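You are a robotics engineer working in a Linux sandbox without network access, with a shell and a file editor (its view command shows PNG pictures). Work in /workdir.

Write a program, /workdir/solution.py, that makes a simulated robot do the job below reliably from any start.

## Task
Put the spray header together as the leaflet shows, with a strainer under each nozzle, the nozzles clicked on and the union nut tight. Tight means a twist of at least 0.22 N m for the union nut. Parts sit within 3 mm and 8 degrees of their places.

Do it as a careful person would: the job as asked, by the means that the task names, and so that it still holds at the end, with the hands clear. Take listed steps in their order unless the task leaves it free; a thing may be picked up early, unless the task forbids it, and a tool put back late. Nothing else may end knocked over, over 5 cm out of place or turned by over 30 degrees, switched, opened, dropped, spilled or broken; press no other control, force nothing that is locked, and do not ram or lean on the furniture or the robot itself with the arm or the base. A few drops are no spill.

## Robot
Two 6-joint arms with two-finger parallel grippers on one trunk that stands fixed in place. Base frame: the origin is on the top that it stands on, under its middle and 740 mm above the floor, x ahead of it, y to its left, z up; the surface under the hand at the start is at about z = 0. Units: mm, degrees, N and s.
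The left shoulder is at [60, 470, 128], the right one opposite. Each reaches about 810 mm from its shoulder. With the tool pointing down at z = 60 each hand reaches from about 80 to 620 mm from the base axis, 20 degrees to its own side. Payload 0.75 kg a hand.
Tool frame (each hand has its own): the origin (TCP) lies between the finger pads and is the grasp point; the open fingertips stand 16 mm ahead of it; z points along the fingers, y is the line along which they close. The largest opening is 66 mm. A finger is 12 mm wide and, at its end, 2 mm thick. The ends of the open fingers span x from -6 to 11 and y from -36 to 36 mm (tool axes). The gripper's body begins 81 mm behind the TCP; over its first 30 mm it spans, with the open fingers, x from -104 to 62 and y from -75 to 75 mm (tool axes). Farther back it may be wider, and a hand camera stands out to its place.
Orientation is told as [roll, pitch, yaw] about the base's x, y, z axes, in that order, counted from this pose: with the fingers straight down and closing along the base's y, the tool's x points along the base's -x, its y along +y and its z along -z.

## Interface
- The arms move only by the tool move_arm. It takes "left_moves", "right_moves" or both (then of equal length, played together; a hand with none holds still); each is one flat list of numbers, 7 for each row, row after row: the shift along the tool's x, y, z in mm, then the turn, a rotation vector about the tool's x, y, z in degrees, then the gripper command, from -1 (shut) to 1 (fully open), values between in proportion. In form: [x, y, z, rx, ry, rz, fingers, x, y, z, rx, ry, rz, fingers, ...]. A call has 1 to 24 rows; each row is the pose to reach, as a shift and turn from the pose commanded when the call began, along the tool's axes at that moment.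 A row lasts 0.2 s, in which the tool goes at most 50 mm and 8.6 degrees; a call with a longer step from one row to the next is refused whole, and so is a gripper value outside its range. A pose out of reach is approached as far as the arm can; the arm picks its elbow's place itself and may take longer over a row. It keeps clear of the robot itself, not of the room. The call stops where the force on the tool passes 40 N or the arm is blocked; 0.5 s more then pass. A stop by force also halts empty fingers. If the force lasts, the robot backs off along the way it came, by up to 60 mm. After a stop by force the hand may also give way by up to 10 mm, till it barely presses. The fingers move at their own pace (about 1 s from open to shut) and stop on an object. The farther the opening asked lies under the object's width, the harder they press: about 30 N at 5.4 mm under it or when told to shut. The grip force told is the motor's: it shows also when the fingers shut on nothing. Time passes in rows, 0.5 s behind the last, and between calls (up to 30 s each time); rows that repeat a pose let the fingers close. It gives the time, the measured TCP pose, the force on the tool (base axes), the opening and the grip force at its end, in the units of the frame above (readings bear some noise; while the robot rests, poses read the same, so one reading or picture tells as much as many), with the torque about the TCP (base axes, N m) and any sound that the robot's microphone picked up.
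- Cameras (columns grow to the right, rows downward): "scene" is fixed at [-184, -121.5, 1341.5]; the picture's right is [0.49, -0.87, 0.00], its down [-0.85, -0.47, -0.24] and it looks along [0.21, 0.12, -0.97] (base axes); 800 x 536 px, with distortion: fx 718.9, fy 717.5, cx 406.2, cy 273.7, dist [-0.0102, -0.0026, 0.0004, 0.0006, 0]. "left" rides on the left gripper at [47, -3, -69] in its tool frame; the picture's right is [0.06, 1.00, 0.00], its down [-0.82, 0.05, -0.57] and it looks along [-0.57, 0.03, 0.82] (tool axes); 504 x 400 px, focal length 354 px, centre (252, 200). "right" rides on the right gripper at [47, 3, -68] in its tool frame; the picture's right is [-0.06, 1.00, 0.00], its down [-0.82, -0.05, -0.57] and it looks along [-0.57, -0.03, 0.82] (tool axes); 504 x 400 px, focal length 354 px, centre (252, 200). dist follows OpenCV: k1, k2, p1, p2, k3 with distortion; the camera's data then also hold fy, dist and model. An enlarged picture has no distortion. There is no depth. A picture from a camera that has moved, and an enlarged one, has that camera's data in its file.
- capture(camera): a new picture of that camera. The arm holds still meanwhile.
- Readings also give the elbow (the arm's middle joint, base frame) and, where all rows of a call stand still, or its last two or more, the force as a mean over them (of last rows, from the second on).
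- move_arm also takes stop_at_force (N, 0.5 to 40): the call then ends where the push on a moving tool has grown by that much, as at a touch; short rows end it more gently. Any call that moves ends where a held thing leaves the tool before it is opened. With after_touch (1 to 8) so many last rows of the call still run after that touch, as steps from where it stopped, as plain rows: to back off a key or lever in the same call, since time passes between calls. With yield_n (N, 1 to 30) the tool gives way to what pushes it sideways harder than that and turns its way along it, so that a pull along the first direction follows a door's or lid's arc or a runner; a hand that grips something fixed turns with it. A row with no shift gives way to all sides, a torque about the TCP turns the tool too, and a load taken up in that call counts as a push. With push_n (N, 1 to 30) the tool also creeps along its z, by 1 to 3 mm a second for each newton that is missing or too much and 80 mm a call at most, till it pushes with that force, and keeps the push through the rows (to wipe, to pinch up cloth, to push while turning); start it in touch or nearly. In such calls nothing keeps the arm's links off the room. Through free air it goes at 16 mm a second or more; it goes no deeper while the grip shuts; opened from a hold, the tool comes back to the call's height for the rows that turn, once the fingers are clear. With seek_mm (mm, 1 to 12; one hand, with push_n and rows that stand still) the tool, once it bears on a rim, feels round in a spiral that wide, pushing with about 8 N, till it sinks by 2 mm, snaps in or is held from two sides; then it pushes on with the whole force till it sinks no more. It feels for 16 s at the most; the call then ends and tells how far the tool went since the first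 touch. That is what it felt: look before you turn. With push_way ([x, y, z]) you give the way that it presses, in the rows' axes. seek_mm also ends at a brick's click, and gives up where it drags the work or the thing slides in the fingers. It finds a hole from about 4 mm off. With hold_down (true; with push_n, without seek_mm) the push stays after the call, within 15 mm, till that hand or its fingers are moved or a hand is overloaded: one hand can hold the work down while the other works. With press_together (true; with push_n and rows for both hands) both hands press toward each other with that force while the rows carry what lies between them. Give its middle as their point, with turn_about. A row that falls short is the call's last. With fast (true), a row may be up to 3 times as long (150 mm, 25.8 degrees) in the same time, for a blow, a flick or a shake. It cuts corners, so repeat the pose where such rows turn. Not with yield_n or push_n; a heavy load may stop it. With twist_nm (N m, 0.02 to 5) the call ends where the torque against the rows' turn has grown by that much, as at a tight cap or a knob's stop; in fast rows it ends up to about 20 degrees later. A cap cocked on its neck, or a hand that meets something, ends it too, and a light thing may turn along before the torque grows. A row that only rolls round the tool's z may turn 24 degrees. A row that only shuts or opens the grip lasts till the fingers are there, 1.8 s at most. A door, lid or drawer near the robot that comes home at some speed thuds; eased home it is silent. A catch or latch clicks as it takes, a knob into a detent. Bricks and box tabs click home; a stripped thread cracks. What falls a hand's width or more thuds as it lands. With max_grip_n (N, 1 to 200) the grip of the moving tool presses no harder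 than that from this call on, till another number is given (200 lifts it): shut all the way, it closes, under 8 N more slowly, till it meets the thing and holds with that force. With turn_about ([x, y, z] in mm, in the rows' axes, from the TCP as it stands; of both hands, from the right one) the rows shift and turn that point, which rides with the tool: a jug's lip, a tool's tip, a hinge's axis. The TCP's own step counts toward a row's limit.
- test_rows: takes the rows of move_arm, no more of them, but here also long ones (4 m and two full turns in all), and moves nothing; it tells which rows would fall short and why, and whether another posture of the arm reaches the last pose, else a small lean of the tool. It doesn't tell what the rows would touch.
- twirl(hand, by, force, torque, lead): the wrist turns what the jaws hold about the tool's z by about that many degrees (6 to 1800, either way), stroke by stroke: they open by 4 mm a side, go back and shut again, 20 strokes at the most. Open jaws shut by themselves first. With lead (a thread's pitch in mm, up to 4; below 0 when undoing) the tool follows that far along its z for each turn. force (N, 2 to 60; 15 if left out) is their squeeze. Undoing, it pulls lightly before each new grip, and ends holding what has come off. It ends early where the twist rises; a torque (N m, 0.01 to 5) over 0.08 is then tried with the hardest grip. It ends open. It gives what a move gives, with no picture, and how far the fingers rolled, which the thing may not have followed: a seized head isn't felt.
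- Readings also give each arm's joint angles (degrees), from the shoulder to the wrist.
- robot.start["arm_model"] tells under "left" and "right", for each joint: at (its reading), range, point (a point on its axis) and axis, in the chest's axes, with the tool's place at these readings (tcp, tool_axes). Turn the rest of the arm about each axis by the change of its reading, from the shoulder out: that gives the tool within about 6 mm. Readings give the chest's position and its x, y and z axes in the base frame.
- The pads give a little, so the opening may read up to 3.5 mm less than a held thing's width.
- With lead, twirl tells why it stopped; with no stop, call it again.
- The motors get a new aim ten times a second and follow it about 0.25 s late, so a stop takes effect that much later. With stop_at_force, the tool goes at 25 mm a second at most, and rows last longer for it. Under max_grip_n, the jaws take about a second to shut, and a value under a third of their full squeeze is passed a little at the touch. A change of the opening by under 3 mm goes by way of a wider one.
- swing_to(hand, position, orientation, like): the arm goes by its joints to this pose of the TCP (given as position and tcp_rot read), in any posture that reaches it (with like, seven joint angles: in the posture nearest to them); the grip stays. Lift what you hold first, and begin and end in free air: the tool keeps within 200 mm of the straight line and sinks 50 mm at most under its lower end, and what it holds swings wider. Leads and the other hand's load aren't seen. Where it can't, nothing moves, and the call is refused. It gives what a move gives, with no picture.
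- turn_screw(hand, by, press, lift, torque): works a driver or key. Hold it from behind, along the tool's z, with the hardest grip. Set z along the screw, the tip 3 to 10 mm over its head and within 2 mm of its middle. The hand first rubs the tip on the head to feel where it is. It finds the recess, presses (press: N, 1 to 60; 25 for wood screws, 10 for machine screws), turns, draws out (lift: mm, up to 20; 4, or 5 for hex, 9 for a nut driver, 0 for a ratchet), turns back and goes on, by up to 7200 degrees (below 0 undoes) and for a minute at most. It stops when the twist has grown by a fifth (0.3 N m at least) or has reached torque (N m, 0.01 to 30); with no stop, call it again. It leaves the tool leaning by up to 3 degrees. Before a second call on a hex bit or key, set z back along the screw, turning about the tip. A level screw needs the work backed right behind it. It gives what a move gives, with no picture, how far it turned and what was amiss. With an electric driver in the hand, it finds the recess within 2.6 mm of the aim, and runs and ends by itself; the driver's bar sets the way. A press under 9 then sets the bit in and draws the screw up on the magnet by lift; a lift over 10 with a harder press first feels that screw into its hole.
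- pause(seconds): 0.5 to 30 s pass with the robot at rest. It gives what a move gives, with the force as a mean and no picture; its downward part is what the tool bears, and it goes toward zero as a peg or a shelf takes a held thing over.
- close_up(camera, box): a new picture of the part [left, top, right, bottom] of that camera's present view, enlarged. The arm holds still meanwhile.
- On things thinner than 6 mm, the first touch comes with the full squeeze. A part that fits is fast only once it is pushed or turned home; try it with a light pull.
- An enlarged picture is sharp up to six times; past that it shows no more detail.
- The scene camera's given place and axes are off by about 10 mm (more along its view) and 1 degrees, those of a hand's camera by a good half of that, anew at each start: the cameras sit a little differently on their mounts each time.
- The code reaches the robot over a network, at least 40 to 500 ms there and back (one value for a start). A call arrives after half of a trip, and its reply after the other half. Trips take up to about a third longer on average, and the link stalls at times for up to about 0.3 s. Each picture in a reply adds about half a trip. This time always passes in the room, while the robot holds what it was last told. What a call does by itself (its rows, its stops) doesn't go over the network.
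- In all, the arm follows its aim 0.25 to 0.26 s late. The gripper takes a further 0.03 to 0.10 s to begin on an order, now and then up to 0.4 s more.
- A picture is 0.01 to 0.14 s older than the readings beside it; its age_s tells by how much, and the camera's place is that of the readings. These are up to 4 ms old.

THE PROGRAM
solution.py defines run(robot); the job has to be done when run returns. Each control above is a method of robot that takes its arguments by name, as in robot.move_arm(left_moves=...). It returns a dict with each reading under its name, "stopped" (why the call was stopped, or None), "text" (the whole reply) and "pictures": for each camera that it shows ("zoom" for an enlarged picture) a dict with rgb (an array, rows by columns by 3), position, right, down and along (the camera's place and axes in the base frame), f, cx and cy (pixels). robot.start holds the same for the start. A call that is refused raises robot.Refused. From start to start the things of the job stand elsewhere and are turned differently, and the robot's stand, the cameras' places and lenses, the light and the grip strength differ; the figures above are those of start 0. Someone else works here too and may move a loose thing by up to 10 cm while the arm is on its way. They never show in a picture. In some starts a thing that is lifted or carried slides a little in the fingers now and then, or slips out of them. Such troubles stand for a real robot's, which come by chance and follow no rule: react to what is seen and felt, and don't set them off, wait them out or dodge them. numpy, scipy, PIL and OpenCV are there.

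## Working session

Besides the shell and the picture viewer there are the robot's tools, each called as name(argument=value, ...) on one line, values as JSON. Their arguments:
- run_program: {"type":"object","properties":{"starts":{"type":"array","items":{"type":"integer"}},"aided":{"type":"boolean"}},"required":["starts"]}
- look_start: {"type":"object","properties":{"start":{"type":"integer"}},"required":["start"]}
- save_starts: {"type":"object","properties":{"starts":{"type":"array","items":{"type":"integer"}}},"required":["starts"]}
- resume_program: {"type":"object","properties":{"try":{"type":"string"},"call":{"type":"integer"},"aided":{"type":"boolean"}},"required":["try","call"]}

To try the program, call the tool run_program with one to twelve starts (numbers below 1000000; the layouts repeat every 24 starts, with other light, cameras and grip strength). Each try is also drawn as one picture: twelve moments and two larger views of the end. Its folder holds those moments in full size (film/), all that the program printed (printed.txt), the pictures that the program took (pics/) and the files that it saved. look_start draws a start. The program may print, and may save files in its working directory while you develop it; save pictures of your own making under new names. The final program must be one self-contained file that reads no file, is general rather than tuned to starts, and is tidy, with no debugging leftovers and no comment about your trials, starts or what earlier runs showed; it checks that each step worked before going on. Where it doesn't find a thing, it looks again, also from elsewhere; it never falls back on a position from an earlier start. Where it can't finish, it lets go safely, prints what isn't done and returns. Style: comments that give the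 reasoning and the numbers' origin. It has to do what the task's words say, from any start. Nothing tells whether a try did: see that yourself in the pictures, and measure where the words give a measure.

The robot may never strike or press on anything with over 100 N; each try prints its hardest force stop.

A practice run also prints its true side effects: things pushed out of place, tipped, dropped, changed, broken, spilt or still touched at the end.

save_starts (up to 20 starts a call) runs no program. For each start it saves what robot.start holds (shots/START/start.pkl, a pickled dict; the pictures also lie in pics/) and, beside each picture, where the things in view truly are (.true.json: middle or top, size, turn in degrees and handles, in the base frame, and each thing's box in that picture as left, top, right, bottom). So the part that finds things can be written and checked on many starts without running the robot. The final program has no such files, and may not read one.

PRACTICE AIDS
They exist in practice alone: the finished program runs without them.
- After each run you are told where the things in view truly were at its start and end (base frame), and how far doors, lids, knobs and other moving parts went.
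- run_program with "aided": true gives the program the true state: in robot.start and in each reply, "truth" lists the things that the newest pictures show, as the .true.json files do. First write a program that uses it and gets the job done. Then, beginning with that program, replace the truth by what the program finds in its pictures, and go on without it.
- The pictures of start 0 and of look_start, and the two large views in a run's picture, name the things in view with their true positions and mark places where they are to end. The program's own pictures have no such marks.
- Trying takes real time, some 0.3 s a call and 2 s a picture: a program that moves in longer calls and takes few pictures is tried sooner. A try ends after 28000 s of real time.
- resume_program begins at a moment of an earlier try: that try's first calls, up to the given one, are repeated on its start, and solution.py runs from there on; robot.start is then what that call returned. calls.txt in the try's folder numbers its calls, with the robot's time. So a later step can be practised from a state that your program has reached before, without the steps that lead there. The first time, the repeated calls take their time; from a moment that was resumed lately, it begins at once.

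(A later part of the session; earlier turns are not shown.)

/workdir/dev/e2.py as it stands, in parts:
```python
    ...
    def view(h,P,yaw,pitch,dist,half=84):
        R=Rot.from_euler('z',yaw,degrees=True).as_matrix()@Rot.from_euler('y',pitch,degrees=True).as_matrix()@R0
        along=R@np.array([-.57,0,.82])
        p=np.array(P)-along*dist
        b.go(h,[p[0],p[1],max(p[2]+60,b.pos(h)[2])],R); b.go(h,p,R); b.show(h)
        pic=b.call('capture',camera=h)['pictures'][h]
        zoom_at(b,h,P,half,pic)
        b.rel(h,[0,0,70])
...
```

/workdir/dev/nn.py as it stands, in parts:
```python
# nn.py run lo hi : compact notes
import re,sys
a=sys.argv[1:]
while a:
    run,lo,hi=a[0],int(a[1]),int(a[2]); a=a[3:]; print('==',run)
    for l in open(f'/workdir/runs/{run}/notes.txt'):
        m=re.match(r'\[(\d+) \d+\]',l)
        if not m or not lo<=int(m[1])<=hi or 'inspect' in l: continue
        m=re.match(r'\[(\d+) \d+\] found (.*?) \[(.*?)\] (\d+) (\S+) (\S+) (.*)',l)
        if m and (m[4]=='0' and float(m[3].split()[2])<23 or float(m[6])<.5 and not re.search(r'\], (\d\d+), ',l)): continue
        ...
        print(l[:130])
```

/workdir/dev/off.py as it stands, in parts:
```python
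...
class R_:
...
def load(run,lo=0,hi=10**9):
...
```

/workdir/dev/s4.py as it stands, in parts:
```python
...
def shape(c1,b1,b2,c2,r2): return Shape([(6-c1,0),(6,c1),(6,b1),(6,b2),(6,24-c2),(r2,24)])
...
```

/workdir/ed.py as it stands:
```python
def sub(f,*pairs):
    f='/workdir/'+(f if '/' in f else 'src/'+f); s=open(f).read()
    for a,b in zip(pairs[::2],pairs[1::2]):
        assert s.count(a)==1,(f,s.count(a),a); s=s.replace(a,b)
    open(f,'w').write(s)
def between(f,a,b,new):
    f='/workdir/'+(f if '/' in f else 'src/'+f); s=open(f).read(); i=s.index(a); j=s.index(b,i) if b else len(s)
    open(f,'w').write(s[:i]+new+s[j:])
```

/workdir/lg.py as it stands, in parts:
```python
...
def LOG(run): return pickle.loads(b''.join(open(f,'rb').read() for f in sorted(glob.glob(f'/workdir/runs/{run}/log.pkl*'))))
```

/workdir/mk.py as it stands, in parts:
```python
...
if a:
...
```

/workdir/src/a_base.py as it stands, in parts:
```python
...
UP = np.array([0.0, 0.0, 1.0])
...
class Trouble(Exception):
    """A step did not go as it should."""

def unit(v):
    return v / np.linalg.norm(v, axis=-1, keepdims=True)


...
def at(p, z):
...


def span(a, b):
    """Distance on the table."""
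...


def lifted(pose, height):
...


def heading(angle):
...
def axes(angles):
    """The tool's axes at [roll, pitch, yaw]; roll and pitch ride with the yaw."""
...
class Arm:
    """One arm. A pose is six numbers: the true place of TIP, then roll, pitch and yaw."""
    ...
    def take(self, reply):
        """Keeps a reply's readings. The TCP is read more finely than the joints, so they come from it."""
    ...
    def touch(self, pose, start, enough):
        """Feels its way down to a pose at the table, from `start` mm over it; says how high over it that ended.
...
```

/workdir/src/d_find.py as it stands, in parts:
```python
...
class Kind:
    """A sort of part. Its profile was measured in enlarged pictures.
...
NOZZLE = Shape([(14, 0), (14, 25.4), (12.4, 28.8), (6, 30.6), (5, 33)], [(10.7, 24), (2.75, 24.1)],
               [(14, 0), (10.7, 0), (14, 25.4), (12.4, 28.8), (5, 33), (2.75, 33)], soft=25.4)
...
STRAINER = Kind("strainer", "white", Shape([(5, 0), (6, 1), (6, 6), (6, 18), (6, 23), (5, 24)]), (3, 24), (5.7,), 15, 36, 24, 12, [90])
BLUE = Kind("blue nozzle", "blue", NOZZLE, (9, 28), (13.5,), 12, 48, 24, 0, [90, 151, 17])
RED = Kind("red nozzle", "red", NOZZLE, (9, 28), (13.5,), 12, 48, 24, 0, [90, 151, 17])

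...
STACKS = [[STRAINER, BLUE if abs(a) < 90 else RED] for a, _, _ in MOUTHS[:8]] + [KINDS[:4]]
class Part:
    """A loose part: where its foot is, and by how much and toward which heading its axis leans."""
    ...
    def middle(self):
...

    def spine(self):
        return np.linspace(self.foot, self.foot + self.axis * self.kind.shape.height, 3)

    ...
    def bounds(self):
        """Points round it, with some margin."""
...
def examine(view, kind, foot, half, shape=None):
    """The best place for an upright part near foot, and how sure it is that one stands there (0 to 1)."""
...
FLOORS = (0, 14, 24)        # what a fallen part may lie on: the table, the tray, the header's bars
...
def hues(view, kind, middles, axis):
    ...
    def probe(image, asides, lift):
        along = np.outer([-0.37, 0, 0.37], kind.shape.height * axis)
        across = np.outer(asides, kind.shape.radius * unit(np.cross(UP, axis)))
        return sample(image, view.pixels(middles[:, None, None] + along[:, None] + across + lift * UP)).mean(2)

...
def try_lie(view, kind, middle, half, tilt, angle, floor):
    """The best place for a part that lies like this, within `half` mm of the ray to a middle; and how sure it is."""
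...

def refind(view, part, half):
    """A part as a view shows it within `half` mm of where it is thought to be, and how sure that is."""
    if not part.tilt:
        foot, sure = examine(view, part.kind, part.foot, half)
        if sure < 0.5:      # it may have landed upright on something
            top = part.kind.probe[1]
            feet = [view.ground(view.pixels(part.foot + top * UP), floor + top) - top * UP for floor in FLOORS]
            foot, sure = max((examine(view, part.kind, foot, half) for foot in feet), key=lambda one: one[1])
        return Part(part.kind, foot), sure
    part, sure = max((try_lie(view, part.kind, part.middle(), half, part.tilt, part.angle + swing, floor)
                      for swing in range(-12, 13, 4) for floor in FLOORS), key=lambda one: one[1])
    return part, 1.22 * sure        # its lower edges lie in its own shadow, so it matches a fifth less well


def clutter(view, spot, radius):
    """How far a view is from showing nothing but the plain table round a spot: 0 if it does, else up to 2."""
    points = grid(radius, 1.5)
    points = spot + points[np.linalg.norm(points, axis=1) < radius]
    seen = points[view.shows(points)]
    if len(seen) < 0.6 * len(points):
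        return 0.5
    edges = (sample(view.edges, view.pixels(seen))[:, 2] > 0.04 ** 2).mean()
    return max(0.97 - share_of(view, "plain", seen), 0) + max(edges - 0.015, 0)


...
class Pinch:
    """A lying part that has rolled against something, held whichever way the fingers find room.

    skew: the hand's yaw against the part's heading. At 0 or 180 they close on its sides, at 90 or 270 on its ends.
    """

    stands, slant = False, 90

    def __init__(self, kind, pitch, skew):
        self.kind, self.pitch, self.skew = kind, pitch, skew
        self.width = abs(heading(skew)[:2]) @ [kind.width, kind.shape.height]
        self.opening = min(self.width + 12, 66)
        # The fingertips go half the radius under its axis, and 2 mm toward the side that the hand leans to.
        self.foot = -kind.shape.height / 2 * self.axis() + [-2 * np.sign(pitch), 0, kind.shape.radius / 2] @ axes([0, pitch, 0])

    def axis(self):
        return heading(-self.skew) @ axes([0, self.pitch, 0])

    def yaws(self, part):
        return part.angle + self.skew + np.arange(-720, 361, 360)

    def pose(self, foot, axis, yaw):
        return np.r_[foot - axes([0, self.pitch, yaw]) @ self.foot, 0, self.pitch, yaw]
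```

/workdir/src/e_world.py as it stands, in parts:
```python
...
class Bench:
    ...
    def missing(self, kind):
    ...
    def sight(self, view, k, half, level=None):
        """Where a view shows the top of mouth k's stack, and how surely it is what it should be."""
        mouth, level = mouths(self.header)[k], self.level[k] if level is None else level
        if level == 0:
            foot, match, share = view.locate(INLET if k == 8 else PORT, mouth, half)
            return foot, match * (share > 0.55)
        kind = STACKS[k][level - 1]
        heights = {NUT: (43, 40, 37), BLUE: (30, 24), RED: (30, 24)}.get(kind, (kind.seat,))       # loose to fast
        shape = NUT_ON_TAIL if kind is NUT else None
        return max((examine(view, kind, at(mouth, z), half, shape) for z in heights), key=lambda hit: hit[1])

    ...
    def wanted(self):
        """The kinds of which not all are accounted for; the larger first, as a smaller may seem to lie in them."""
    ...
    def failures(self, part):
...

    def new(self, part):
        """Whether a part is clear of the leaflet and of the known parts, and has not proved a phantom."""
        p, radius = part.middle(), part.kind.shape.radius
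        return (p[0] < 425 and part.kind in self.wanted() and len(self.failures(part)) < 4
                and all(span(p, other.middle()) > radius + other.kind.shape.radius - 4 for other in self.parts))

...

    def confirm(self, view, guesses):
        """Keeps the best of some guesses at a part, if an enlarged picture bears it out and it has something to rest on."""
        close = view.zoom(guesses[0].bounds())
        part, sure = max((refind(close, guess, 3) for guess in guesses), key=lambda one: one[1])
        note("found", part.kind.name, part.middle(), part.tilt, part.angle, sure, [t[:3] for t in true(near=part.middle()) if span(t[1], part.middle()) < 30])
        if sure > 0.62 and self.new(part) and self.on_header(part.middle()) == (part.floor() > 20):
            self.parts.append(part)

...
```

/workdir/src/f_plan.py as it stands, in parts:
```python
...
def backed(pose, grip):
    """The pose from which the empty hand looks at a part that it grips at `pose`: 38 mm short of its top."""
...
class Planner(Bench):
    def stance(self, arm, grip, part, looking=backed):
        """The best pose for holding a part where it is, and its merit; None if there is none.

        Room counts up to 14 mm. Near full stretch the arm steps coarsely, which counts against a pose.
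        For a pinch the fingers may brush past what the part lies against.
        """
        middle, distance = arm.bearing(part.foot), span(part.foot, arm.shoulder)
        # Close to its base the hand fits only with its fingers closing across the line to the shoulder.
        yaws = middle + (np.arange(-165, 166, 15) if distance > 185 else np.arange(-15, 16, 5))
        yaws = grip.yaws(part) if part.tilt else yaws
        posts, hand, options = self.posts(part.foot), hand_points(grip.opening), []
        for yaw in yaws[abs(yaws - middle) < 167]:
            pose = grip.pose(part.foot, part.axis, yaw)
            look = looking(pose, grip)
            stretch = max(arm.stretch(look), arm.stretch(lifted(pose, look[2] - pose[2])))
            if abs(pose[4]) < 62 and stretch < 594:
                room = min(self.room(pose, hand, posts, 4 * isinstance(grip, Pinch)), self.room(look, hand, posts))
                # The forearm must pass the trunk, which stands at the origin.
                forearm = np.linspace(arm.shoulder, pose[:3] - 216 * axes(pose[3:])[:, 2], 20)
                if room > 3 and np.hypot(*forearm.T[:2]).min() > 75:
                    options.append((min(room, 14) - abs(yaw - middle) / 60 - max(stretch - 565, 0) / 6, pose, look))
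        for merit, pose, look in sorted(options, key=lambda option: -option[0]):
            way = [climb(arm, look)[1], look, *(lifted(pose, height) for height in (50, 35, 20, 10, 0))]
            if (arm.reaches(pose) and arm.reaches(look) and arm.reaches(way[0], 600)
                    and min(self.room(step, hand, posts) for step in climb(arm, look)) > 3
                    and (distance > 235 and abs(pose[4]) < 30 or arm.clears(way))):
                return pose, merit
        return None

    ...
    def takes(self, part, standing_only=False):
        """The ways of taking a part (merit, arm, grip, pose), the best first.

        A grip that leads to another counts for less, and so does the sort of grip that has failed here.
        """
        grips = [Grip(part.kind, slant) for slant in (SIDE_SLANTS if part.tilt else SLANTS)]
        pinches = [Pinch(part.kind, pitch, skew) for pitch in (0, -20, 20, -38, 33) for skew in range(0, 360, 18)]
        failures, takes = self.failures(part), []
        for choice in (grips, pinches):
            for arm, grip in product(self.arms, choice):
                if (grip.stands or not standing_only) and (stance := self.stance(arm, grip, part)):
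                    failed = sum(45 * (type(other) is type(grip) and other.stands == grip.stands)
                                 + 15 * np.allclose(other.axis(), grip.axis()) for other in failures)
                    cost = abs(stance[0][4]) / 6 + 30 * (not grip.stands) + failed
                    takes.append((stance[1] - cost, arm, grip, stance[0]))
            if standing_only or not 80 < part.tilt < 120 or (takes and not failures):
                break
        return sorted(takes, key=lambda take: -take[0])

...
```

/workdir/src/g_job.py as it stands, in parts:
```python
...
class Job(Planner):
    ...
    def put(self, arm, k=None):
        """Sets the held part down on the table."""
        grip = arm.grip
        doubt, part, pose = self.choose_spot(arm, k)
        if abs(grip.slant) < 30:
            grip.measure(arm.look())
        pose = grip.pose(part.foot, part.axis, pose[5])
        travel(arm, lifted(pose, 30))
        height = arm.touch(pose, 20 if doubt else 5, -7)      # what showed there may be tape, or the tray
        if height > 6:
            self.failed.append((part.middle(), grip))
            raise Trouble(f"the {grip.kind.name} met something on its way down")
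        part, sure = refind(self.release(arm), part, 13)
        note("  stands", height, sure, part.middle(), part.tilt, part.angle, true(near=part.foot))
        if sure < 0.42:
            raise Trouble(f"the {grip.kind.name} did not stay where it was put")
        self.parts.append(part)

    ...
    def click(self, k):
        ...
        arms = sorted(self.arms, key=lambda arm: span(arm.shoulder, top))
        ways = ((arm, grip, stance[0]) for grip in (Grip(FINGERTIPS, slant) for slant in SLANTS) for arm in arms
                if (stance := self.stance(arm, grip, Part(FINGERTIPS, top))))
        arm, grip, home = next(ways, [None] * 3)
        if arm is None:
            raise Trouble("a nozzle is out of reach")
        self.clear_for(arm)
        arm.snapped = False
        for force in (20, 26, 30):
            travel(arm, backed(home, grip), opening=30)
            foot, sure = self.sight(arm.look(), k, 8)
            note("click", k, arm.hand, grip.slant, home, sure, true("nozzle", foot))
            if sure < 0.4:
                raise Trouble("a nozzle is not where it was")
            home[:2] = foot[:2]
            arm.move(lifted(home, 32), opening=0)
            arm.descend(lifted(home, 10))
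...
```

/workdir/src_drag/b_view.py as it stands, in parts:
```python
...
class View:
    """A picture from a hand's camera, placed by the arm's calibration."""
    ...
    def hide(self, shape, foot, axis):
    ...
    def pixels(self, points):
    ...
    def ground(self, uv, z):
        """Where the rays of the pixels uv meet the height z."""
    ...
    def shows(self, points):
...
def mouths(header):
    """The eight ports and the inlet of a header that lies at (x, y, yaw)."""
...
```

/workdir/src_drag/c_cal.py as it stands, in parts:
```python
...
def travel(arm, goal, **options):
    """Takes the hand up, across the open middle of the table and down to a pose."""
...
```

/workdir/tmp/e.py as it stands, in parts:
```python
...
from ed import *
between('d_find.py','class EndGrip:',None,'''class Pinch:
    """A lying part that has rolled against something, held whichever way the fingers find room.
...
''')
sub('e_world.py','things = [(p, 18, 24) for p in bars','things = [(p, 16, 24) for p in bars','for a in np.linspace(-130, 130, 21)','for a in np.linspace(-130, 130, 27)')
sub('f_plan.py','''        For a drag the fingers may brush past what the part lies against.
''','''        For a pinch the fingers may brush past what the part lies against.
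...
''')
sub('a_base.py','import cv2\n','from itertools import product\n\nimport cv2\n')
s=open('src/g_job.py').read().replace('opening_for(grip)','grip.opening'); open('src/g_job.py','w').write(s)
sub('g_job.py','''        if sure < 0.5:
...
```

View /workdir/tmp/m.png

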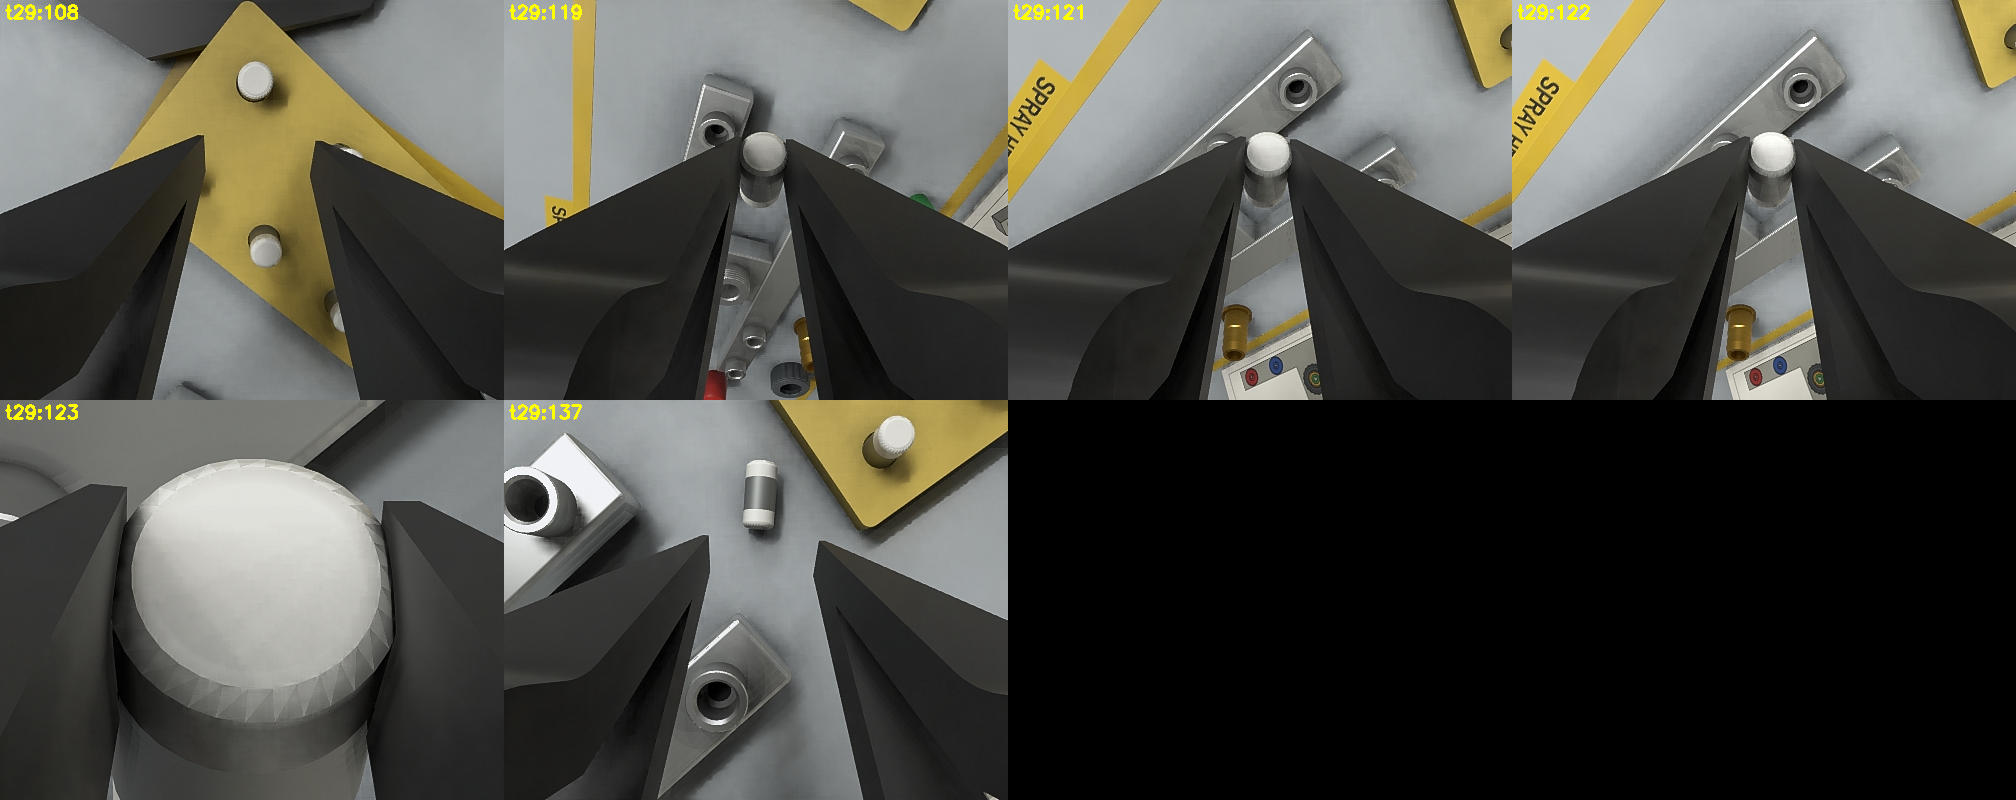

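```bash
cd /workdir; cat dev/off.py | head -40; cat lg.py; cat > tmp/t2.py <<'E'
import sys; sys.path[:0]=['/workdir']; from lg import LOG
for nm,k,o in LOG('049_start28')[1:]:
    if 196<=o['n']<=198: print(o['n'],o['text'][:900],'\n')
E
python3 tmp/t2.py; python3 dev/nn.py 049_start27 455 826 049_start25 1085 1125 | cut -c1-120
```

```text
import sys; sys.path[:0]=['/workdir']; from lg import LOG
import sys,glob,pickle,os; sys.path[:0]=['/workdir']
from tools_montage import montage
exec(''.join(open(f).read() for f in sorted(glob.glob('/workdir/src/*.py'))))
np.set_printoptions(precision=2,suppress=True,linewidth=200)
def note(*a): print(*a)
class R_:
    class Refused(Exception): pass
def load(run,lo=0,hi=10**9):
    L=LOG(run); r=R_(); r.start=L[0][2]
    arms={h:Arm(r,h) for h in('left','right')}; V=[]
    cal=[o['cal'] for _,_,o in L if o.get('cal')][-1]
    for h,a in arms.items(): a.errors=cal[h][0]
    for n,(nm,k,o) in enumerate(L):
        for h,a in arms.items():
            if h+'_position' in o and (n+3>=lo and n<=hi): a.take(o)
        if nm in('capture','close_up') and k['camera']!='scene' and lo<=n<=hi:
            p=dict(list(o['pictures'].values())[0]); p['rgb']=cv2.imdecode(p['rgb'],1); a=arms[k['camera']]; a.width=o['cal'][a.hand][1]
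            v=View(a,p); v.n=n; v.truth=o.get('truth'); V.append(v)
    return arms,V,L
def draw(v,outs=(),s=1,box=None,col=(0,0,255)):
    im=v.rgb[:,:,::-1]; o=np.zeros(2)
    if box is not None: im=im[box[1]:box[3],box[0]:box[2]]; o=np.array(box[:2])
    im=cv2.resize(im,None,fx=s,fy=s,interpolation=cv2.INTER_CUBIC)
    for P in outs:
        for u in (v.pixels(P)-o+.5)*s-.5: cv2.circle(im,tuple(int(x*16) for x in u),8,col,-1,cv2.LINE_AA,4)
    return im
import pickle,glob
def LOG(run): return pickle.loads(b''.join(open(f,'rb').read() for f in sorted(glob.glob(f'/workdir/runs/{run}/log.pkl*'))))
196 time: 358.6
left_position: [286.3, 409.3, 234.0]
left_tcp_rot: [1.2, 2.8, -6.3]
left_wrist_force: [4.9, -2.7, 1.7]
left_moment: [-0.08, -0.06, 0.01]
left_gripper_width: 26.9
left_finger_force: 0.2
left_joint angles: [15.6, -21.6, 0.0, 110.7, -0.7, 93.9, 9.2]
left_elbow: [7.7, 485.5, 427.5]
right_position: [216.6, -133.9, 229.6]
right_tcp_rot: [0.8, -1.9, 145.8]
right_wrist_force: [-3.4, -6.9, -3.3]
right_moment: [0.03, -0.07, -0.02]
right_gripper_width: 27.1
right_finger_force: 0.2
right_joint angles: [64.0, 2.5, 0.0, 86.7, 1.9, 91.3, -81.8]
right_elbow: [91.6, -403.3, 425.6]
right joints allow a turn about the tool's z of: [250.0, -90.0]
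chest position: [-0.0, -0.0, 128.0]
chest axes: [[1.0, 0.0, 0.0], [0.0, 1.0, 0.0], [0.0, 0.0, 1.0]] 

197 time: 363.6
left_position: [285.9, 409.8, 233.9]
left_tcp_rot: [1.2, 2.8, -6.4]
left_wrist_force: [2.7, -1.7, 0.8]
left_moment: [-0.04, -0.02, 0.01]
left_gripper_width: 26.9
left_finger_force: 0.0
left_joint angles: [15.6, -21.7, 0.0, 110.8, -0.8, 93.9, 9.1]
left_elbow: [6.4, 486.6, 426.9]
right_position: [197.0, 145.6, 67.7]
right_tcp_rot: [-1.5, 20.4, -118.6]
right_wrist_force: [4.3, 20.1, -0.4]
right_moment: [-0.11, 0.1, -0.04]
right_gripper_width: 27.1
right_finger_force: 0.0
right_joint angles: [78.9, 48.4, 0.0, 47.0, -5.1, 64.7, -161.5]
right_elbow: [111.1, -210.9, 281.3]
right joints allow a turn about the tool's z of: [330.0, -10.0]
chest position: [-0.0, -0.0, 128.0]
chest axes: [[1.0, 0.0, 0.0], [0.0, 1.0, 0.0], [0.0, 0.0, 1.0]] 

198 time: 364.7
left_position: [285.9, 409.8, 233.9]
left_tcp_rot: [1.2, 2.8, -6.4]
left_wrist_force: [2.7, -0.7, 1.0]
left_moment: [-0.02, -0.07, 0.0]
left_gripper_width: 26.9
left_finger_force: 0.1
left_joint angles: [15.6, -21.7, 0.0, 110.8, -0.8, 93.9, 9.1]
left_elbow: [6.4, 486.6, 426.9]
right_position: [197.1, 143.5, 61.4]
right_tcp_rot: [-1.5, 20.1, -119.0]
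right_wrist_force: [-1.9, -11.9, -2.7]
right_moment: [0.19, -0.01, 0.0]
right_gripper_width: 27.1
right_finger_force: 0.0
right_joint angles: [78.9, 48.2, 0.0, 48.5, -5.2, 63.7, -160.9]
right_elbow: [110.1, -208.6, 283.5]
right joints allow a turn about the tool's z of: [330.0, -10.0]
chest position: [-0.0, -0.0, 128.0]
chest axes: [[1.0, 0.0, 0.0], [0.0, 1.0, 0.0], [0.0, 0.0, 1.0]] 

== 049_start27
579 found blue [230 80 17] 151 274 0.88 [(blue, [219 80 17], 151)]
580 found blue [252 80 44] 17 168 0.59 [(str, [251 75 36], 6)]
603 found blue [256 77 41] 151 337 0.67 [(str, [251 75 36], 6)]
603 WANTED []
613 pick blue left -130 [256 77 37 0 21 -23] 0.82 [-0 1 0] Grip 8
624   felt -2.67 [(str, [251 75 36], 6, [24 49], 43.0)]
625   grip 26.9 [-1 -1 -3 -0 -0]
636 put [260 220 0] [254 220 9 0 -40 -180] 0
652   stands -3.37 0.79 [262 226 14] 90 180 [(str, [261 130 36], 0, [24 48], 88.0)]
658 pick blue left -55 [262 226 12 0 35 -180] 0.78 [-1 -1 0] Grip 0
672   felt -2.4 [(str, [261 130 36], 0, [24 48], 88.0)]
673   grip 25.4 [0 -0 -3 -0 0]
677 put [320 200 0] [323 196 16 0 -55 -46] 0
693   stands 5.22 0.71 [325 195 16] 0 0 [(restr, [309 117 14], 0, [0 28], 93.0)]
695 pick blue left 0 [325 195 12 0 0 -91] 0.66 [-4 1 0] Grip 0
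702   grip 24.9 [0 -1 2 0 -0]
704 fit 3 0 [264 74 38 0 0 -33] 0.88 [0 1 0]
705   held [1 -0 14] 0 0.44 [0 0 0 0 0] [1 0 -4 -2]
710   over [-0 -1 28 0 -0] [(blue, [219 80 17], 151, [-6 40], 78.0)]
711   seat 27.04 False [(blue, [219 80 17], 151, [-6 40], 78.0)]
714 fit 3 1 [264 73 34 0 -2 -48] 0.83 [-0 1 0]
715   held [3 0 10] -2.11 0.51 [1 0 0 0 1] [0 0 -1 0]
720   over [1 -1 28 0 -0] [(blue, [219 80 17], 151, [-6 40], 78.0)]
722   seat 27.45 False [(blue, [219 80 17], 151, [-6 40], 78.0)]
725 fit 3 2 [264 72 33 0 -2 -48] 0.88 [-0 1 0]
726   held [4 0 9] -1.87 0.54 [1 1 0 0 1] [0 0 -1 1]
730   over [1 -1 29 -0 -0] [(blue, [219 80 17], 151, [-6 40], 78.0)]
731   seat 28.26 False [(blue, [219 80 17], 151, [-6 40], 78.0)]
732   sought 27.98 None [(blue, [219 80 17], 151, [-6 40], 78.0)]
735 fit 3 3 [264 72 33 0 -1 -48] 0.87 [-0 1 0]
736   held [4 1 9] -1.08 0.52 [0 1 0 1 0] [1 0 -2 -3]
751   over [0 0 30 -0 -0] [(blue, [219 80 17], 151, [-6 40], 78.0)]
757   seat 23.21 False [(blue, [219 80 17], 151, [-6 40], 78.0)]
758   sought 23.73 None [(blue, [219 80 17], 151, [-6 40], 78.0)]
761 fit 3 4 [264 71 31 0 -5 -63] 0.87 [-0 2 0]
762   held [5 1 7] -4.53 0.54 [1 1 0 1 0] [-1 -0 -3 1]
777   over [0 -0 30 -0 -0] [(blue, [219 80 17], 151, [-6 40], 78.0)]
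781   seat 26.06 False [(blue, [219 80 17], 151, [-6 40], 78.0)]
782   sought 26.75 None [(blue, [219 80 17], 151, [-6 40], 78.0)]
783 TROUBLE the blue does not go into its place [(blue, [219 80 17], 151, [-6 40], 78.0)]
785 put [320 200 0] [319 196 4 0 -4 -91] 0
787   held [4 0 3] -3.78 0.5 [0 0 0 0 0] [-0 0 -3 -1]
803 TROUBLE the left hand was stopped: stopped in row 3 (left hand): the force on the tool passed its limit at 40 N (the
805 put [320 200 0] [319 196 0 0 -5 -91] 0
807   held [4 0 0] -4.65 0.51 [0 1 0 0 0] [-0 -0 -0 0]
825 TROUBLE the left hand was stopped: stopped in row 3 (left hand): the force on the tool passed its limit at 40 N (the
825 UNDONE stop True [3 x blue not fitted, 4 x red not fitted]
== 049_start25
1086   stands 0.72 0.98 [302 -40 14] 90 270 [(blue, [306 -38 14], 90, [-4 31], -179.0)]
1094 pick blue right -55 [302 -40 12 0 35 -90] 0.84 [-0 -0 0] Grip 0
1103   felt -2.53 [(blue, [306 -38 14], 90, [-4 31], -179.0)]
1104   grip 26.1 [0 -0 -4 3 3]
1109 put [120 -100 0] [121 -95 17 0 -55 81] 0.33
1116 put [120 -140 0] [121 -135 17 0 -55 80] 0.32
1120 put [300 -40 0] [303 -35 17 0 -55 61] 0
1120 TROUBLE the right hand cannot reach [303 -35 99 0 -55 61] [(blue, [217 -12 137], 52, [113 160], -19.0)]
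1123 put [300 -40 0] [303 -35 17 0 -55 61] 0
1123 TROUBLE the right hand cannot reach [303 -35 99 0 -55 61] [(blue, [218 -7 139], 51, [115 163], -19.0)]
```

```bash
cd /workdir; python3 dev/nn.py 049_start24 797 1130 049_start29 1458 1650 | cut -c1-130; grep -c "^.*click " runs/0[34]*/notes.txt | awk -F: '{s+=$2} END {print s}'; grep -h "pressed.*False" runs/0[34]*/notes.txt | cut -c1-120 | head -30
```

```text
== 049_start24
843 found blue [265 102 40] 0 0 0.6 [(str, [263 107 36], 0)]
919 found blue [232 112 17] 151 135 0.82 [(blue, [230 115 17], 154)]
922 found blue [135 10 41] 151 -8 0.53 [(str, [143 16 37], 7)]
955 found blue [136 14 41] 151 18 0.61 [(str, [143 16 37], 7)]
974 found blue [146 12 31] 151 4 0.53 [(str, [143 16 37], 7)]
987 found blue [136 14 41] 151 11 0.62 [(str, [143 16 37], 7)]
989 WANTED [blue]
989 TROUBLE no blue was found within reach [(blue, [230 115 17], 154, [-6 40], -12.0)]
1035 found blue [265 102 40] 0 0 0.6 [(str, [263 107 36], 0)]
1096 found blue [265 102 40] 0 0 0.66 [(str, [263 107 36], 0)]
1113 found blue [231 112 17] 151 135 0.79 [(blue, [230 115 17], 154)]
1113 WANTED []
1115 pick blue left 0 [265 102 36 0 0 -16] 0.84 [-1 2 0] Grip 0
1120   grip 26.8 [-1 -1 -3 0 -0]
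1123 fit 4 0 [146 13 33 0 0 -79] 0.0 [1 5 0]
1125 fit 4 1 [146 13 33 0 0 -79] 0.0 [-9 -8 0]
1125 TROUBLE the place for the blue is not where it was [(blue, [224 120 17], 180, [0 33], -13.0)]
1128 put [80 60 0] [79 60 9 0 0 18] 0.41
1130 put [100 100 0] [100 101 9 0 0 -84] 0.79
== 049_start29
1582 found blue [87 161 17] 151 15 0.94 [(blue, [83 158 17], 180)]
1594 found blue [285 168 41] 151 191 0.56 [(str, [282 164 36], 4)]
1600 found blue [282 164 41] 151 195 0.66 [(str, [282 164 36], 4)]
1600 WANTED []
1608 pick blue left -130 [282 164 37 0 21 -165] 0.68 [-1 3 0] Grip -12
1621   felt -2.79 [(str, [282 164 36], 4, [24 49], 53.0)]
1622   grip 26.9 [-0 -1 -3 0 -0]
1629 put [240 300 0] [233 300 10 0 -40 -180] 0.5
1642 put [300 300 0] [300 293 10 0 -40 -90] 0.02
143
[649 1003]   pressed [ 1.35 -1.92  5.88] 25.3 False [('red nozzle', [233.0, 229.0, 45.0], 20, [24.0, 67.0], 104.0)]
[664 1021]   pressed [ 1.27 -0.71  3.42] 32.9 False [('red nozzle', [232.0, 230.0, 44.0], 14, [24.0, 64.0], 104.0)]
[613 976]   pressed [-1.16  0.47  3.03] 24.3 False [('red nozzle', [76.0, -61.0, 17.0], 0, [0.0, 33.0], 60.0)]
[630 996]   pressed [-0.49  0.    2.44] 30.3 False [('red nozzle', [76.0, -61.0, 17.0], 0, [0.0, 33.0], 60.0)]
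[856 1143]   pressed [0.11 0.71 2.49] 23.3 False [('red nozzle', [128.0, -15.0, 41.0], 0, [24.0, 57.0], 29.0)]
[823 1113]   pressed [ 0.15 -0.92  2.94] 26.1 False [('red nozzle', [178.0, 213.0, 44.0], 9, [25.0, 63.0], 127.0)]
```

```bash
cd /workdir; for f in $(grep -l "pressed.*False" runs/0[34]*/notes.txt); do echo $f; grep -A4 -h "pressed.*False" $f | grep -v clicked | cut -c1-120 | head -8; done
```

```text
runs/038_start18143/notes.txt
[649 1003]   pressed [ 1.35 -1.92  5.88] 25.3 False [('red nozzle', [233.0, 229.0, 45.0], 20, [24.0, 67.0], 104.0)]
[652 1006] click 6 left 0 [234.08 228.05  57.     0.     0.   -54.08] 0.68 [('red nozzle', [232.0, 231.0, 47.0], 11, [27
[664 1021]   pressed [ 1.27 -0.71  3.42] 32.9 False [('red nozzle', [232.0, 230.0, 44.0], 14, [24.0, 64.0], 104.0)]
[667 1024] click 6 left 0 [234.51 227.82  57.     0.     0.   -54.08] 0.83 [('red nozzle', [231.0, 232.0, 43.0], 6, [25.
[678 1038]   pressed [0.84 0.17 1.83] 28.1 True [('red nozzle', [231.0, 232.0, 42.0], 8, [23.0, 60.0], 103.0)]
runs/038_start31683/notes.txt
[613 976]   pressed [-1.16  0.47  3.03] 24.3 False [('red nozzle', [76.0, -61.0, 17.0], 0, [0.0, 33.0], 60.0)]
[616 978] click 4 right 0 [162.02 -20.52  57.     0.     0.    77.34] 0.77 [('red nozzle', [76.0, -61.0, 17.0], 0, [0.0,
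[630 996]   pressed [-0.49  0.    2.44] 30.3 False [('red nozzle', [76.0, -61.0, 17.0], 0, [0.0, 33.0], 60.0)]
[633 999] click 4 right 0 [160.09 -21.62  57.     0.     0.    77.34] 0.79 [('red nozzle', [76.0, -61.0, 17.0], 0, [0.0,
[648 1018]   pressed [ 1.09 -0.89 -1.25] 32.8 True [('red nozzle', [76.0, -61.0, 17.0], 0, [0.0, 33.0], 60.0)]
runs/038_start8707/notes.txt
[856 1143]   pressed [0.11 0.71 2.49] 23.3 False [('red nozzle', [128.0, -15.0, 41.0], 0, [24.0, 57.0], 29.0)]
[859 1146] click 7 right 0 [211.73 -15.84  57.     0.     0.    71.65] 0.83 [('red nozzle', [128.0, -15.0, 41.0], 0, [24
[869 1158]   pressed [-0.37  0.6  -0.08] 8.3 True [('red nozzle', [128.0, -15.0, 41.0], 0, [24.0, 57.0], 29.0)]
runs/043_start13/notes.txt
[823 1113]   pressed [ 0.15 -0.92  2.94] 26.1 False [('red nozzle', [178.0, 213.0, 44.0], 9, [25.0, 63.0], 127.0)]
[826 1116] click 1 left 0 [181.73 205.45  57.     0.     0.   -65.28] 0.91 [('red nozzle', [177.0, 214.0, 43.0], 4, [26.
[836 1128]   pressed [ 0.36 -0.7   0.46] 18.7 True [('red nozzle', [178.0, 214.0, 41.0], 5, [24.0, 59.0], 127.0)]
```

```bash
cd /workdir; export OMP_NUM_THREADS=1 OPENBLAS_NUM_THREADS=1; cp -r src src_049; python3 - <<'E'
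from ed import *
sub('d_find.py',"across = np.outer(asides, kind.shape.radius * unit(np.cross(UP, axis)))","across = np.outer(asides, kind.shape.radius * unit(np.cross(UP, axis) + 1e-6))")
E
cat > dev/u1.py <<'E'
exec(open('/workdir/dev/off.py').read())
import re
for run in sys.argv[1:]:
    N=[l for l in open(f'/workdir/runs/{run}/notes.txt') if re.search(r'\] (pick|found) (blue|red)',l)]
    arms,V,L=load(run); V={v.n:v for v in V}
    for l in N:
        n=int(l[1:].split()[0]); v=V.get(n); kind=BLUE if 'blue' in l.split(']')[1] else RED
        p=np.array([float(x) for x in re.findall(r'\[([-\d. e]+)\]',l)[1].split()])
        if 'pick' in l: 
            tilt=0 if abs(float(l.split()[6]))<30 else 1
            mid=at(p,p[2]+4)
        else: tilt=float(l.split(']')[2].split()[0]); mid=p
        if tilt==0:
            if mid[2]>30: continue
            part=Part(kind,at(mid,0)); a=examine(v,kind,part.foot,6); b=try_lie(v,kind,part.middle(),6,180,0,0)
            print(run[-2:],n,l.split()[2],'up %.2f down %.2f'%(a[1],b[1]), '<<<' if b[1]>a[1]-.1 else '')
        elif mid[2]>30:
            out=[]
            for t in (17,29,151):
                q,s=max((try_lie(v,kind,mid,7,t,a,24) for a in range(0,360,12)),key=lambda x:x[1]); out.append('%d@%d %.2f'%(t,q.angle,s))
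            print(run[-2:],n,l.split()[2],mid,out)
E
python3 dev/u1.py 049_start26 049_start27 049_start29 > tmp/u1a.txt & python3 dev/u1.py 049_start24 049_start25 049_start28 > tmp/u1b.txt; wait; cat tmp/u1a.txt tmp/u1b.txt | grep -v "down 0.[0-9]* $"; cat tmp/u1?.txt | grep "down 0.[0-9]* $" | awk '{print $3, $5-$7}' | sort -k2 -n | head -8; cat tmp/u1?.txt | wc -l
```

```text
Shell command timed out.
Tool interaction exceeded 880.0 seconds.
```

```bash

```

```text
(no output)
```

```bash
cd /workdir; pkill -f u1.py; free -m; cat tmp/u1a.txt tmp/u1b.txt | head -30; grep -n "1e-6))" src/d_find.py; ls -d src_049
```

```text
               total        used        free      shared  buff/cache   available
Mem:            3984         270        3812          13          50        3713
Swap:              0           0           0
121:        across = np.outer(asides, kind.shape.radius * unit(np.cross(UP, axis) + 1e-6))
src_049
```

```bash
cd /workdir; export OMP_NUM_THREADS=1 OPENBLAS_NUM_THREADS=1; cat >> dev/off.py <<'E'
def views(run,want):
    L=LOG(run); r=R_(); r.start=L[0][2]; arms={h:Arm(r,h) for h in('left','right')}; last=None
    for nm,k,o in L[1:]:
        if 'left_position' in o: last=o
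        if o['n'] in want and nm in('capture','close_up'):
            a=arms[k['camera']]; a.take(last); a.errors,a.width=o['cal'][a.hand]
            p=dict(list(o['pictures'].values())[0]); p['rgb']=cv2.imdecode(p['rgb'],1); v=View(a,p); v.n=o['n']; v.truth=o.get('truth'); yield v
E
python3 - <<'E'
from ed import *
sub('dev/u1.py',"""    arms,V,L=load(run); V={v.n:v for v in V}
    for l in N:
        n=int(l[1:].split()[0]); v=V.get(n); kind""","""    N={int(l[1:].split()[0]):l for l in N if 'pick' in l or float(l.split(']')[1].split()[-1])>30 or float(l.split(']')[2].split()[0])==0 and np.random.rand()<.3}
    for v in views(run,N):
        n=v.n; l=N[n]; kind""")
E
(timeout 500 python3 -u dev/u1.py 049_start26 049_start27 049_start29 > tmp/u1a.txt 2>&1 &  timeout 500 python3 -u dev/u1.py 049_start24 049_start25 049_start28 > tmp/u1b.txt 2>&1; wait); cat tmp/u1a.txt tmp/u1b.txt | grep -v "down 0.[0-9]* $"; cat tmp/u1?.txt | grep "down 0.[0-9]* $" | awk '{print $3, $5-$7}' | sort -k2 -n | head -8; cat tmp/u1?.txt | wc -l
```

```text
26 671 found [144.72 133.41  43.87] ['17@204 0.45', '29@216 0.78', '151@36 0.51']
26 680 found [149.2  134.34  40.86] ['17@180 0.35', '29@204 0.72', '151@24 0.54']
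26 689 pick [148.96 134.19  40.61] ['17@216 0.70', '29@204 0.81', '151@24 0.67']
26 766 pick up 0.67 down 0.77 <<<
27 344 found up 0.42 down 0.44 <<<
27 374 found up 0.32 down 0.39 <<<
27 399 found up 0.40 down 0.43 <<<
27 580 found [252.14  80.06  43.87] ['17@168 0.48', '29@168 0.79', '151@12 0.55']
27 603 found [255.87  76.89  40.86] ['17@156 0.39', '29@156 0.82', '151@336 0.54']
27 613 pick [255.61  77.    40.61] ['17@168 0.67', '29@156 0.86', '151@348 0.66']
27 695 pick up 0.66 down 0.88 <<<
29 803 found [188.4  169.8   40.86] ['17@216 0.32', '29@192 0.55', '151@12 0.48']
29 834 pick [188.13 169.73  40.61] ['17@180 0.70', '29@192 0.81', '151@12 0.64']
29 1035 pick up 0.65 down 0.88 <<<
29 1242 found up 0.54 down 0.74 <<<
29 1298 found up 0.58 down 0.74 <<<
29 1307 found up 0.54 down 0.75 <<<
29 1312 found [ 88.88 162.91  30.86] ['17@192 0.35', '29@180 0.34', '151@0 0.43']
29 1541 found up 0.53 down 0.75 <<<
29 1558 found up 0.59 down 0.72 <<<
29 1575 found up 0.56 down 0.75 <<<
29 1581 found up 0.49 down 0.78 <<<
29 1585 found [285.87 166.85  43.87] ['17@36 0.48', '29@12 0.76', '151@192 0.46']
29 1594 found [284.73 168.4   40.86] ['17@0 0.42', '29@12 0.73', '151@192 0.45']
29 1600 found [282.2  163.63  40.86] ['17@12 0.36', '29@12 0.77', '151@192 0.50']
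29 1608 pick [282.46 163.7   40.61] ['17@24 0.64', '29@12 0.79', '151@180 0.56']
29 1846 pick up 0.61 down 0.80 <<<
24 429 found up 0.36 down 0.40 <<<
24 562 found up 0.35 down 0.37 <<<
24 593 found up 0.36 down 0.40 <<<
24 636 pick up 0.00 down 0.00 <<<
24 714 found up 0.42 down 0.42 <<<
24 903 found up 0.36 down 0.33 <<<
24 922 found [135.25   9.94  40.86] ['17@168 0.39', '29@180 0.45', '151@0 0.40']
24 955 found [136.17  14.31  40.86] ['17@180 0.33', '29@192 0.56', '151@12 0.48']
24 974 found [145.74  12.26  30.86] ['17@12 0.39', '29@12 0.33', '151@156 0.42']
24 987 found [136.27  13.68  40.86] ['17@204 0.39', '29@192 0.59', '151@12 0.50']
24 1055 found up 0.33 down 0.41 <<<
24 1073 found up 0.41 down 0.42 <<<
24 1103 found up 0.32 down 0.38 <<<
24 1196 found up 0.45 down 0.63 <<<
24 1259 found up 0.57 down 0.73 <<<
24 1281 found [134.5    8.89  43.87] ['17@192 0.56', '29@192 0.46', '151@24 0.42']
24 1289 pick [132.88   8.57  46.69] ['17@192 0.88', '29@192 0.62', '151@12 0.56']
24 1583 found up 0.59 down 0.77 <<<
24 1598 found up 0.54 down 0.80 <<<
24 1818 found up 0.53 down 0.78 <<<
24 1843 found up 0.54 down 0.76 <<<
24 1866 found up 0.57 down 0.76 <<<
24 1869 found up 0.56 down 0.78 <<<
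24 1876 found up 0.50 down 0.77 <<<
24 1879 found up 0.54 down 0.80 <<<
24 2062 found up 0.48 down 0.74 <<<
24 2065 found up 0.55 down 0.80 <<<
24 2200 found up 0.50 down 0.77 <<<
24 2213 found up 0.52 down 0.75 <<<
24 2241 found up 0.55 down 0.77 <<<
24 2249 found up 0.47 down 0.74 <<<
28 497 pick up 0.00 down 0.00 <<<
28 689 found up 0.30 down 0.40 <<<
28 859 found up 0.51 down 0.78 <<<
28 1336 found up 0.51 down 0.80 <<<
28 1342 found up 0.48 down 0.56 <<<
pick 0.12
found 0.25
pick 0.25
found 0.26
pick 0.26
found 0.27
found 0.27
pick 0.27
160
```

```bash
cd /workdir; python3 - <<'E'
from ed import *
sub('d_find.py',
'BLUE = Kind("blue nozzle", "blue", NOZZLE, (9, 28), (13.5,), 12, 48, 24, 0, [90, 151, 17])\nRED = Kind("red nozzle", "red", NOZZLE, (9, 28), (13.5,), 12, 48, 24, 0, [90, 151, 17])',
'BLUE, RED = (Kind(f"{colour} nozzle", colour, NOZZLE, (9, 28), (13.5,), 12, 48, 24, 0, [90, 151, 29, 17])\n             for colour in ("blue", "red"))',
'''    def spine(self):''','''    def flipped(self):
        return Part(self.kind, self.spine()[-1], 180 - self.tilt, self.angle + 180)

    def spine(self):''')
between('d_find.py','def refind(','def clutter(','''def match_part(view, part, half):
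    """A part as a view shows it within `half` mm of where it is thought to be, and how sure that is."""
    if not part.tilt:
        foot, sure = examine(view, part.kind, part.foot, half)
        if sure < 0.5:      # it may have landed upright on something
            top = part.kind.probe[1]
            feet = [view.ground(view.pixels(part.foot + top * UP), floor + top) - top * UP for floor in FLOORS]
            foot, sure = max((examine(view, part.kind, foot, half) for foot in feet), key=second)
        return Part(part.kind, foot), sure
    # A leaning part's lower edges lie in its own shadow, so it matches a fifth less well.
    swings, gain = (range(-12, 13, 4), 1.22) if part.tilt < 180 else ([0], 1)
    part, sure = max((try_lie(view, part.kind, part.middle(), half, part.tilt, part.angle + swing, floor)
                      for swing in swings for floor in FLOORS), key=second)
    return part, gain * sure


def refind(view, part, half):
    """The same, but a nozzle is tried both ways round, as its outline differs little between them."""
    ways = [part, part.flipped()] if part.kind.shape is NOZZLE else [part]
    return max((match_part(view, way, half) for way in ways), key=second)


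''')
between('d_find.py','''        # The fingertips go half the radius under''','\0' if 0 else None,'''        self.foot = -kind.shape.height / 2 * self.axis()

    def axis(self):
        return heading(-self.skew) @ axes([0, self.pitch, 0])

    def yaws(self, part):
        return part.angle + self.skew + np.arange(-720, 361, 360)

    def pose(self, foot, axis, yaw):
        """The fingertips go half the radius under its middle, and 2 mm toward the side that the hand leans to."""
        shape = self.kind.shape
        tip = foot + shape.height / 2 * axis - shape.radius / 2 * UP + 2 * np.sign(self.pitch) * heading(yaw)
        return np.r_[tip, 0, self.pitch, yaw]
''')
sub('d_find.py','"""A lying part that has rolled against something,','"""A fallen part that has rolled against something,')
sub('a_base.py','''def unit(v):''','''def second(pair):
    return pair[1]


def unit(v):''')
sub('e_world.py','key=lambda hit: hit[1])','key=second)','for guess in guesses), key=lambda one: one[1])','for guess in guesses), key=second)')
between('e_world.py','    def new(self, part):','    def confirm(','''    def fitted(self):
        return [Part(kind, at(mouth, kind.seat))
                for mouth, stack, level in zip(mouths(self.header), STACKS, self.level) for kind in stack[:level]]

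    def new(self, part):
        """Whether a part is clear of the leaflet and of the known parts, and has not proved a phantom."""
        p, radius = part.middle(), part.kind.shape.radius
        known = self.parts + [other for other in self.fitted() if other.kind is part.kind]
        return (p[0] < 425 and part.kind in self.wanted() and len(self.failures(part)) < 4
                and all(span(p, other.middle()) > radius + other.kind.shape.radius - 4 for other in known))

    def hide_known(self, view):
        """Masks out the parts that are accounted for. Once the strainers are all in, a stray nozzle may cover one."""
        for part in self.parts + self.fitted():
            if view.shows(part.bounds()).any() and (part.kind is not STRAINER or self.missing(STRAINER)):
                view.hide(part.kind.shape, part.foot, part.axis)

''')
sub('f_plan.py','yaws = grip.yaws(part) if part.tilt else yaws','yaws = grip.yaws(part) if part.tilt % 180 else yaws',
'if standing_only or not 80 < part.tilt < 120 or','if standing_only or part.tilt < 80 or')
sub('g_job.py','''        if sure < 0.5:
            self.failed.append(self.failed[-1])''','''        if sure < 0.5 or seen.axis @ part.axis < 0:
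            self.failed.append(self.failed[-1])''',
'''        travel(arm, lifted(pose, 30))
        height = arm.touch(pose, 20 if doubt else 5, -7)      # what showed there may be tape, or the tray
        if height > 6:
            self.failed.append((part.middle(), grip))
            raise Trouble(f"the {grip.kind.name} met something on its way down")
''','''        self.failed.append((part.middle(), grip))       # till it is down
        travel(arm, backed(pose, grip))
        height = arm.touch(pose, 20 if doubt else 5, -7)      # what showed there may be tape, or the tray
        if height > 6:
            raise Trouble(f"the {grip.kind.name} met something on its way down")
        self.failed.pop()
''','for force in (20, 26, 30):','for force in (20, 26, 30, 30):')
E
grep -n "lambda" src/*.py | grep -n "\[1\])" ; tail -25 src/d_find.py
```

```text
2:src/d_find.py:166:        tries.sort(key=lambda one: -one[1])
4:src/e_world.py:81:        pose = min((arm.pose() for arm in self.arms), key=lambda pose: abs(pose[1]))
class Pinch:
    """A fallen part that has rolled against something, held whichever way the fingers find room.

    skew: the hand's yaw against the part's heading. At 0 or 180 they close on its sides, at 90 or 270 on its ends.
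    """

    stands, slant = False, 90

    def __init__(self, kind, pitch, skew):
        self.kind, self.pitch, self.skew = kind, pitch, skew
        self.width = abs(heading(skew)[:2]) @ [kind.width, kind.shape.height]
        self.opening = min(self.width + 12, 66)
        self.foot = -kind.shape.height / 2 * self.axis()

    def axis(self):
        return heading(-self.skew) @ axes([0, self.pitch, 0])

    def yaws(self, part):
        return part.angle + self.skew + np.arange(-720, 361, 360)

    def pose(self, foot, axis, yaw):
        """The fingertips go half the radius under its middle, and 2 mm toward the side that the hand leans to."""
        shape = self.kind.shape
        tip = foot + shape.height / 2 * axis - shape.radius / 2 * UP + 2 * np.sign(self.pitch) * heading(yaw)
        return np.r_[tip, 0, self.pitch, yaw]
```

```bash
cd /workdir; python3 mk.py dev/d6.py
```

```text
(no output)
```

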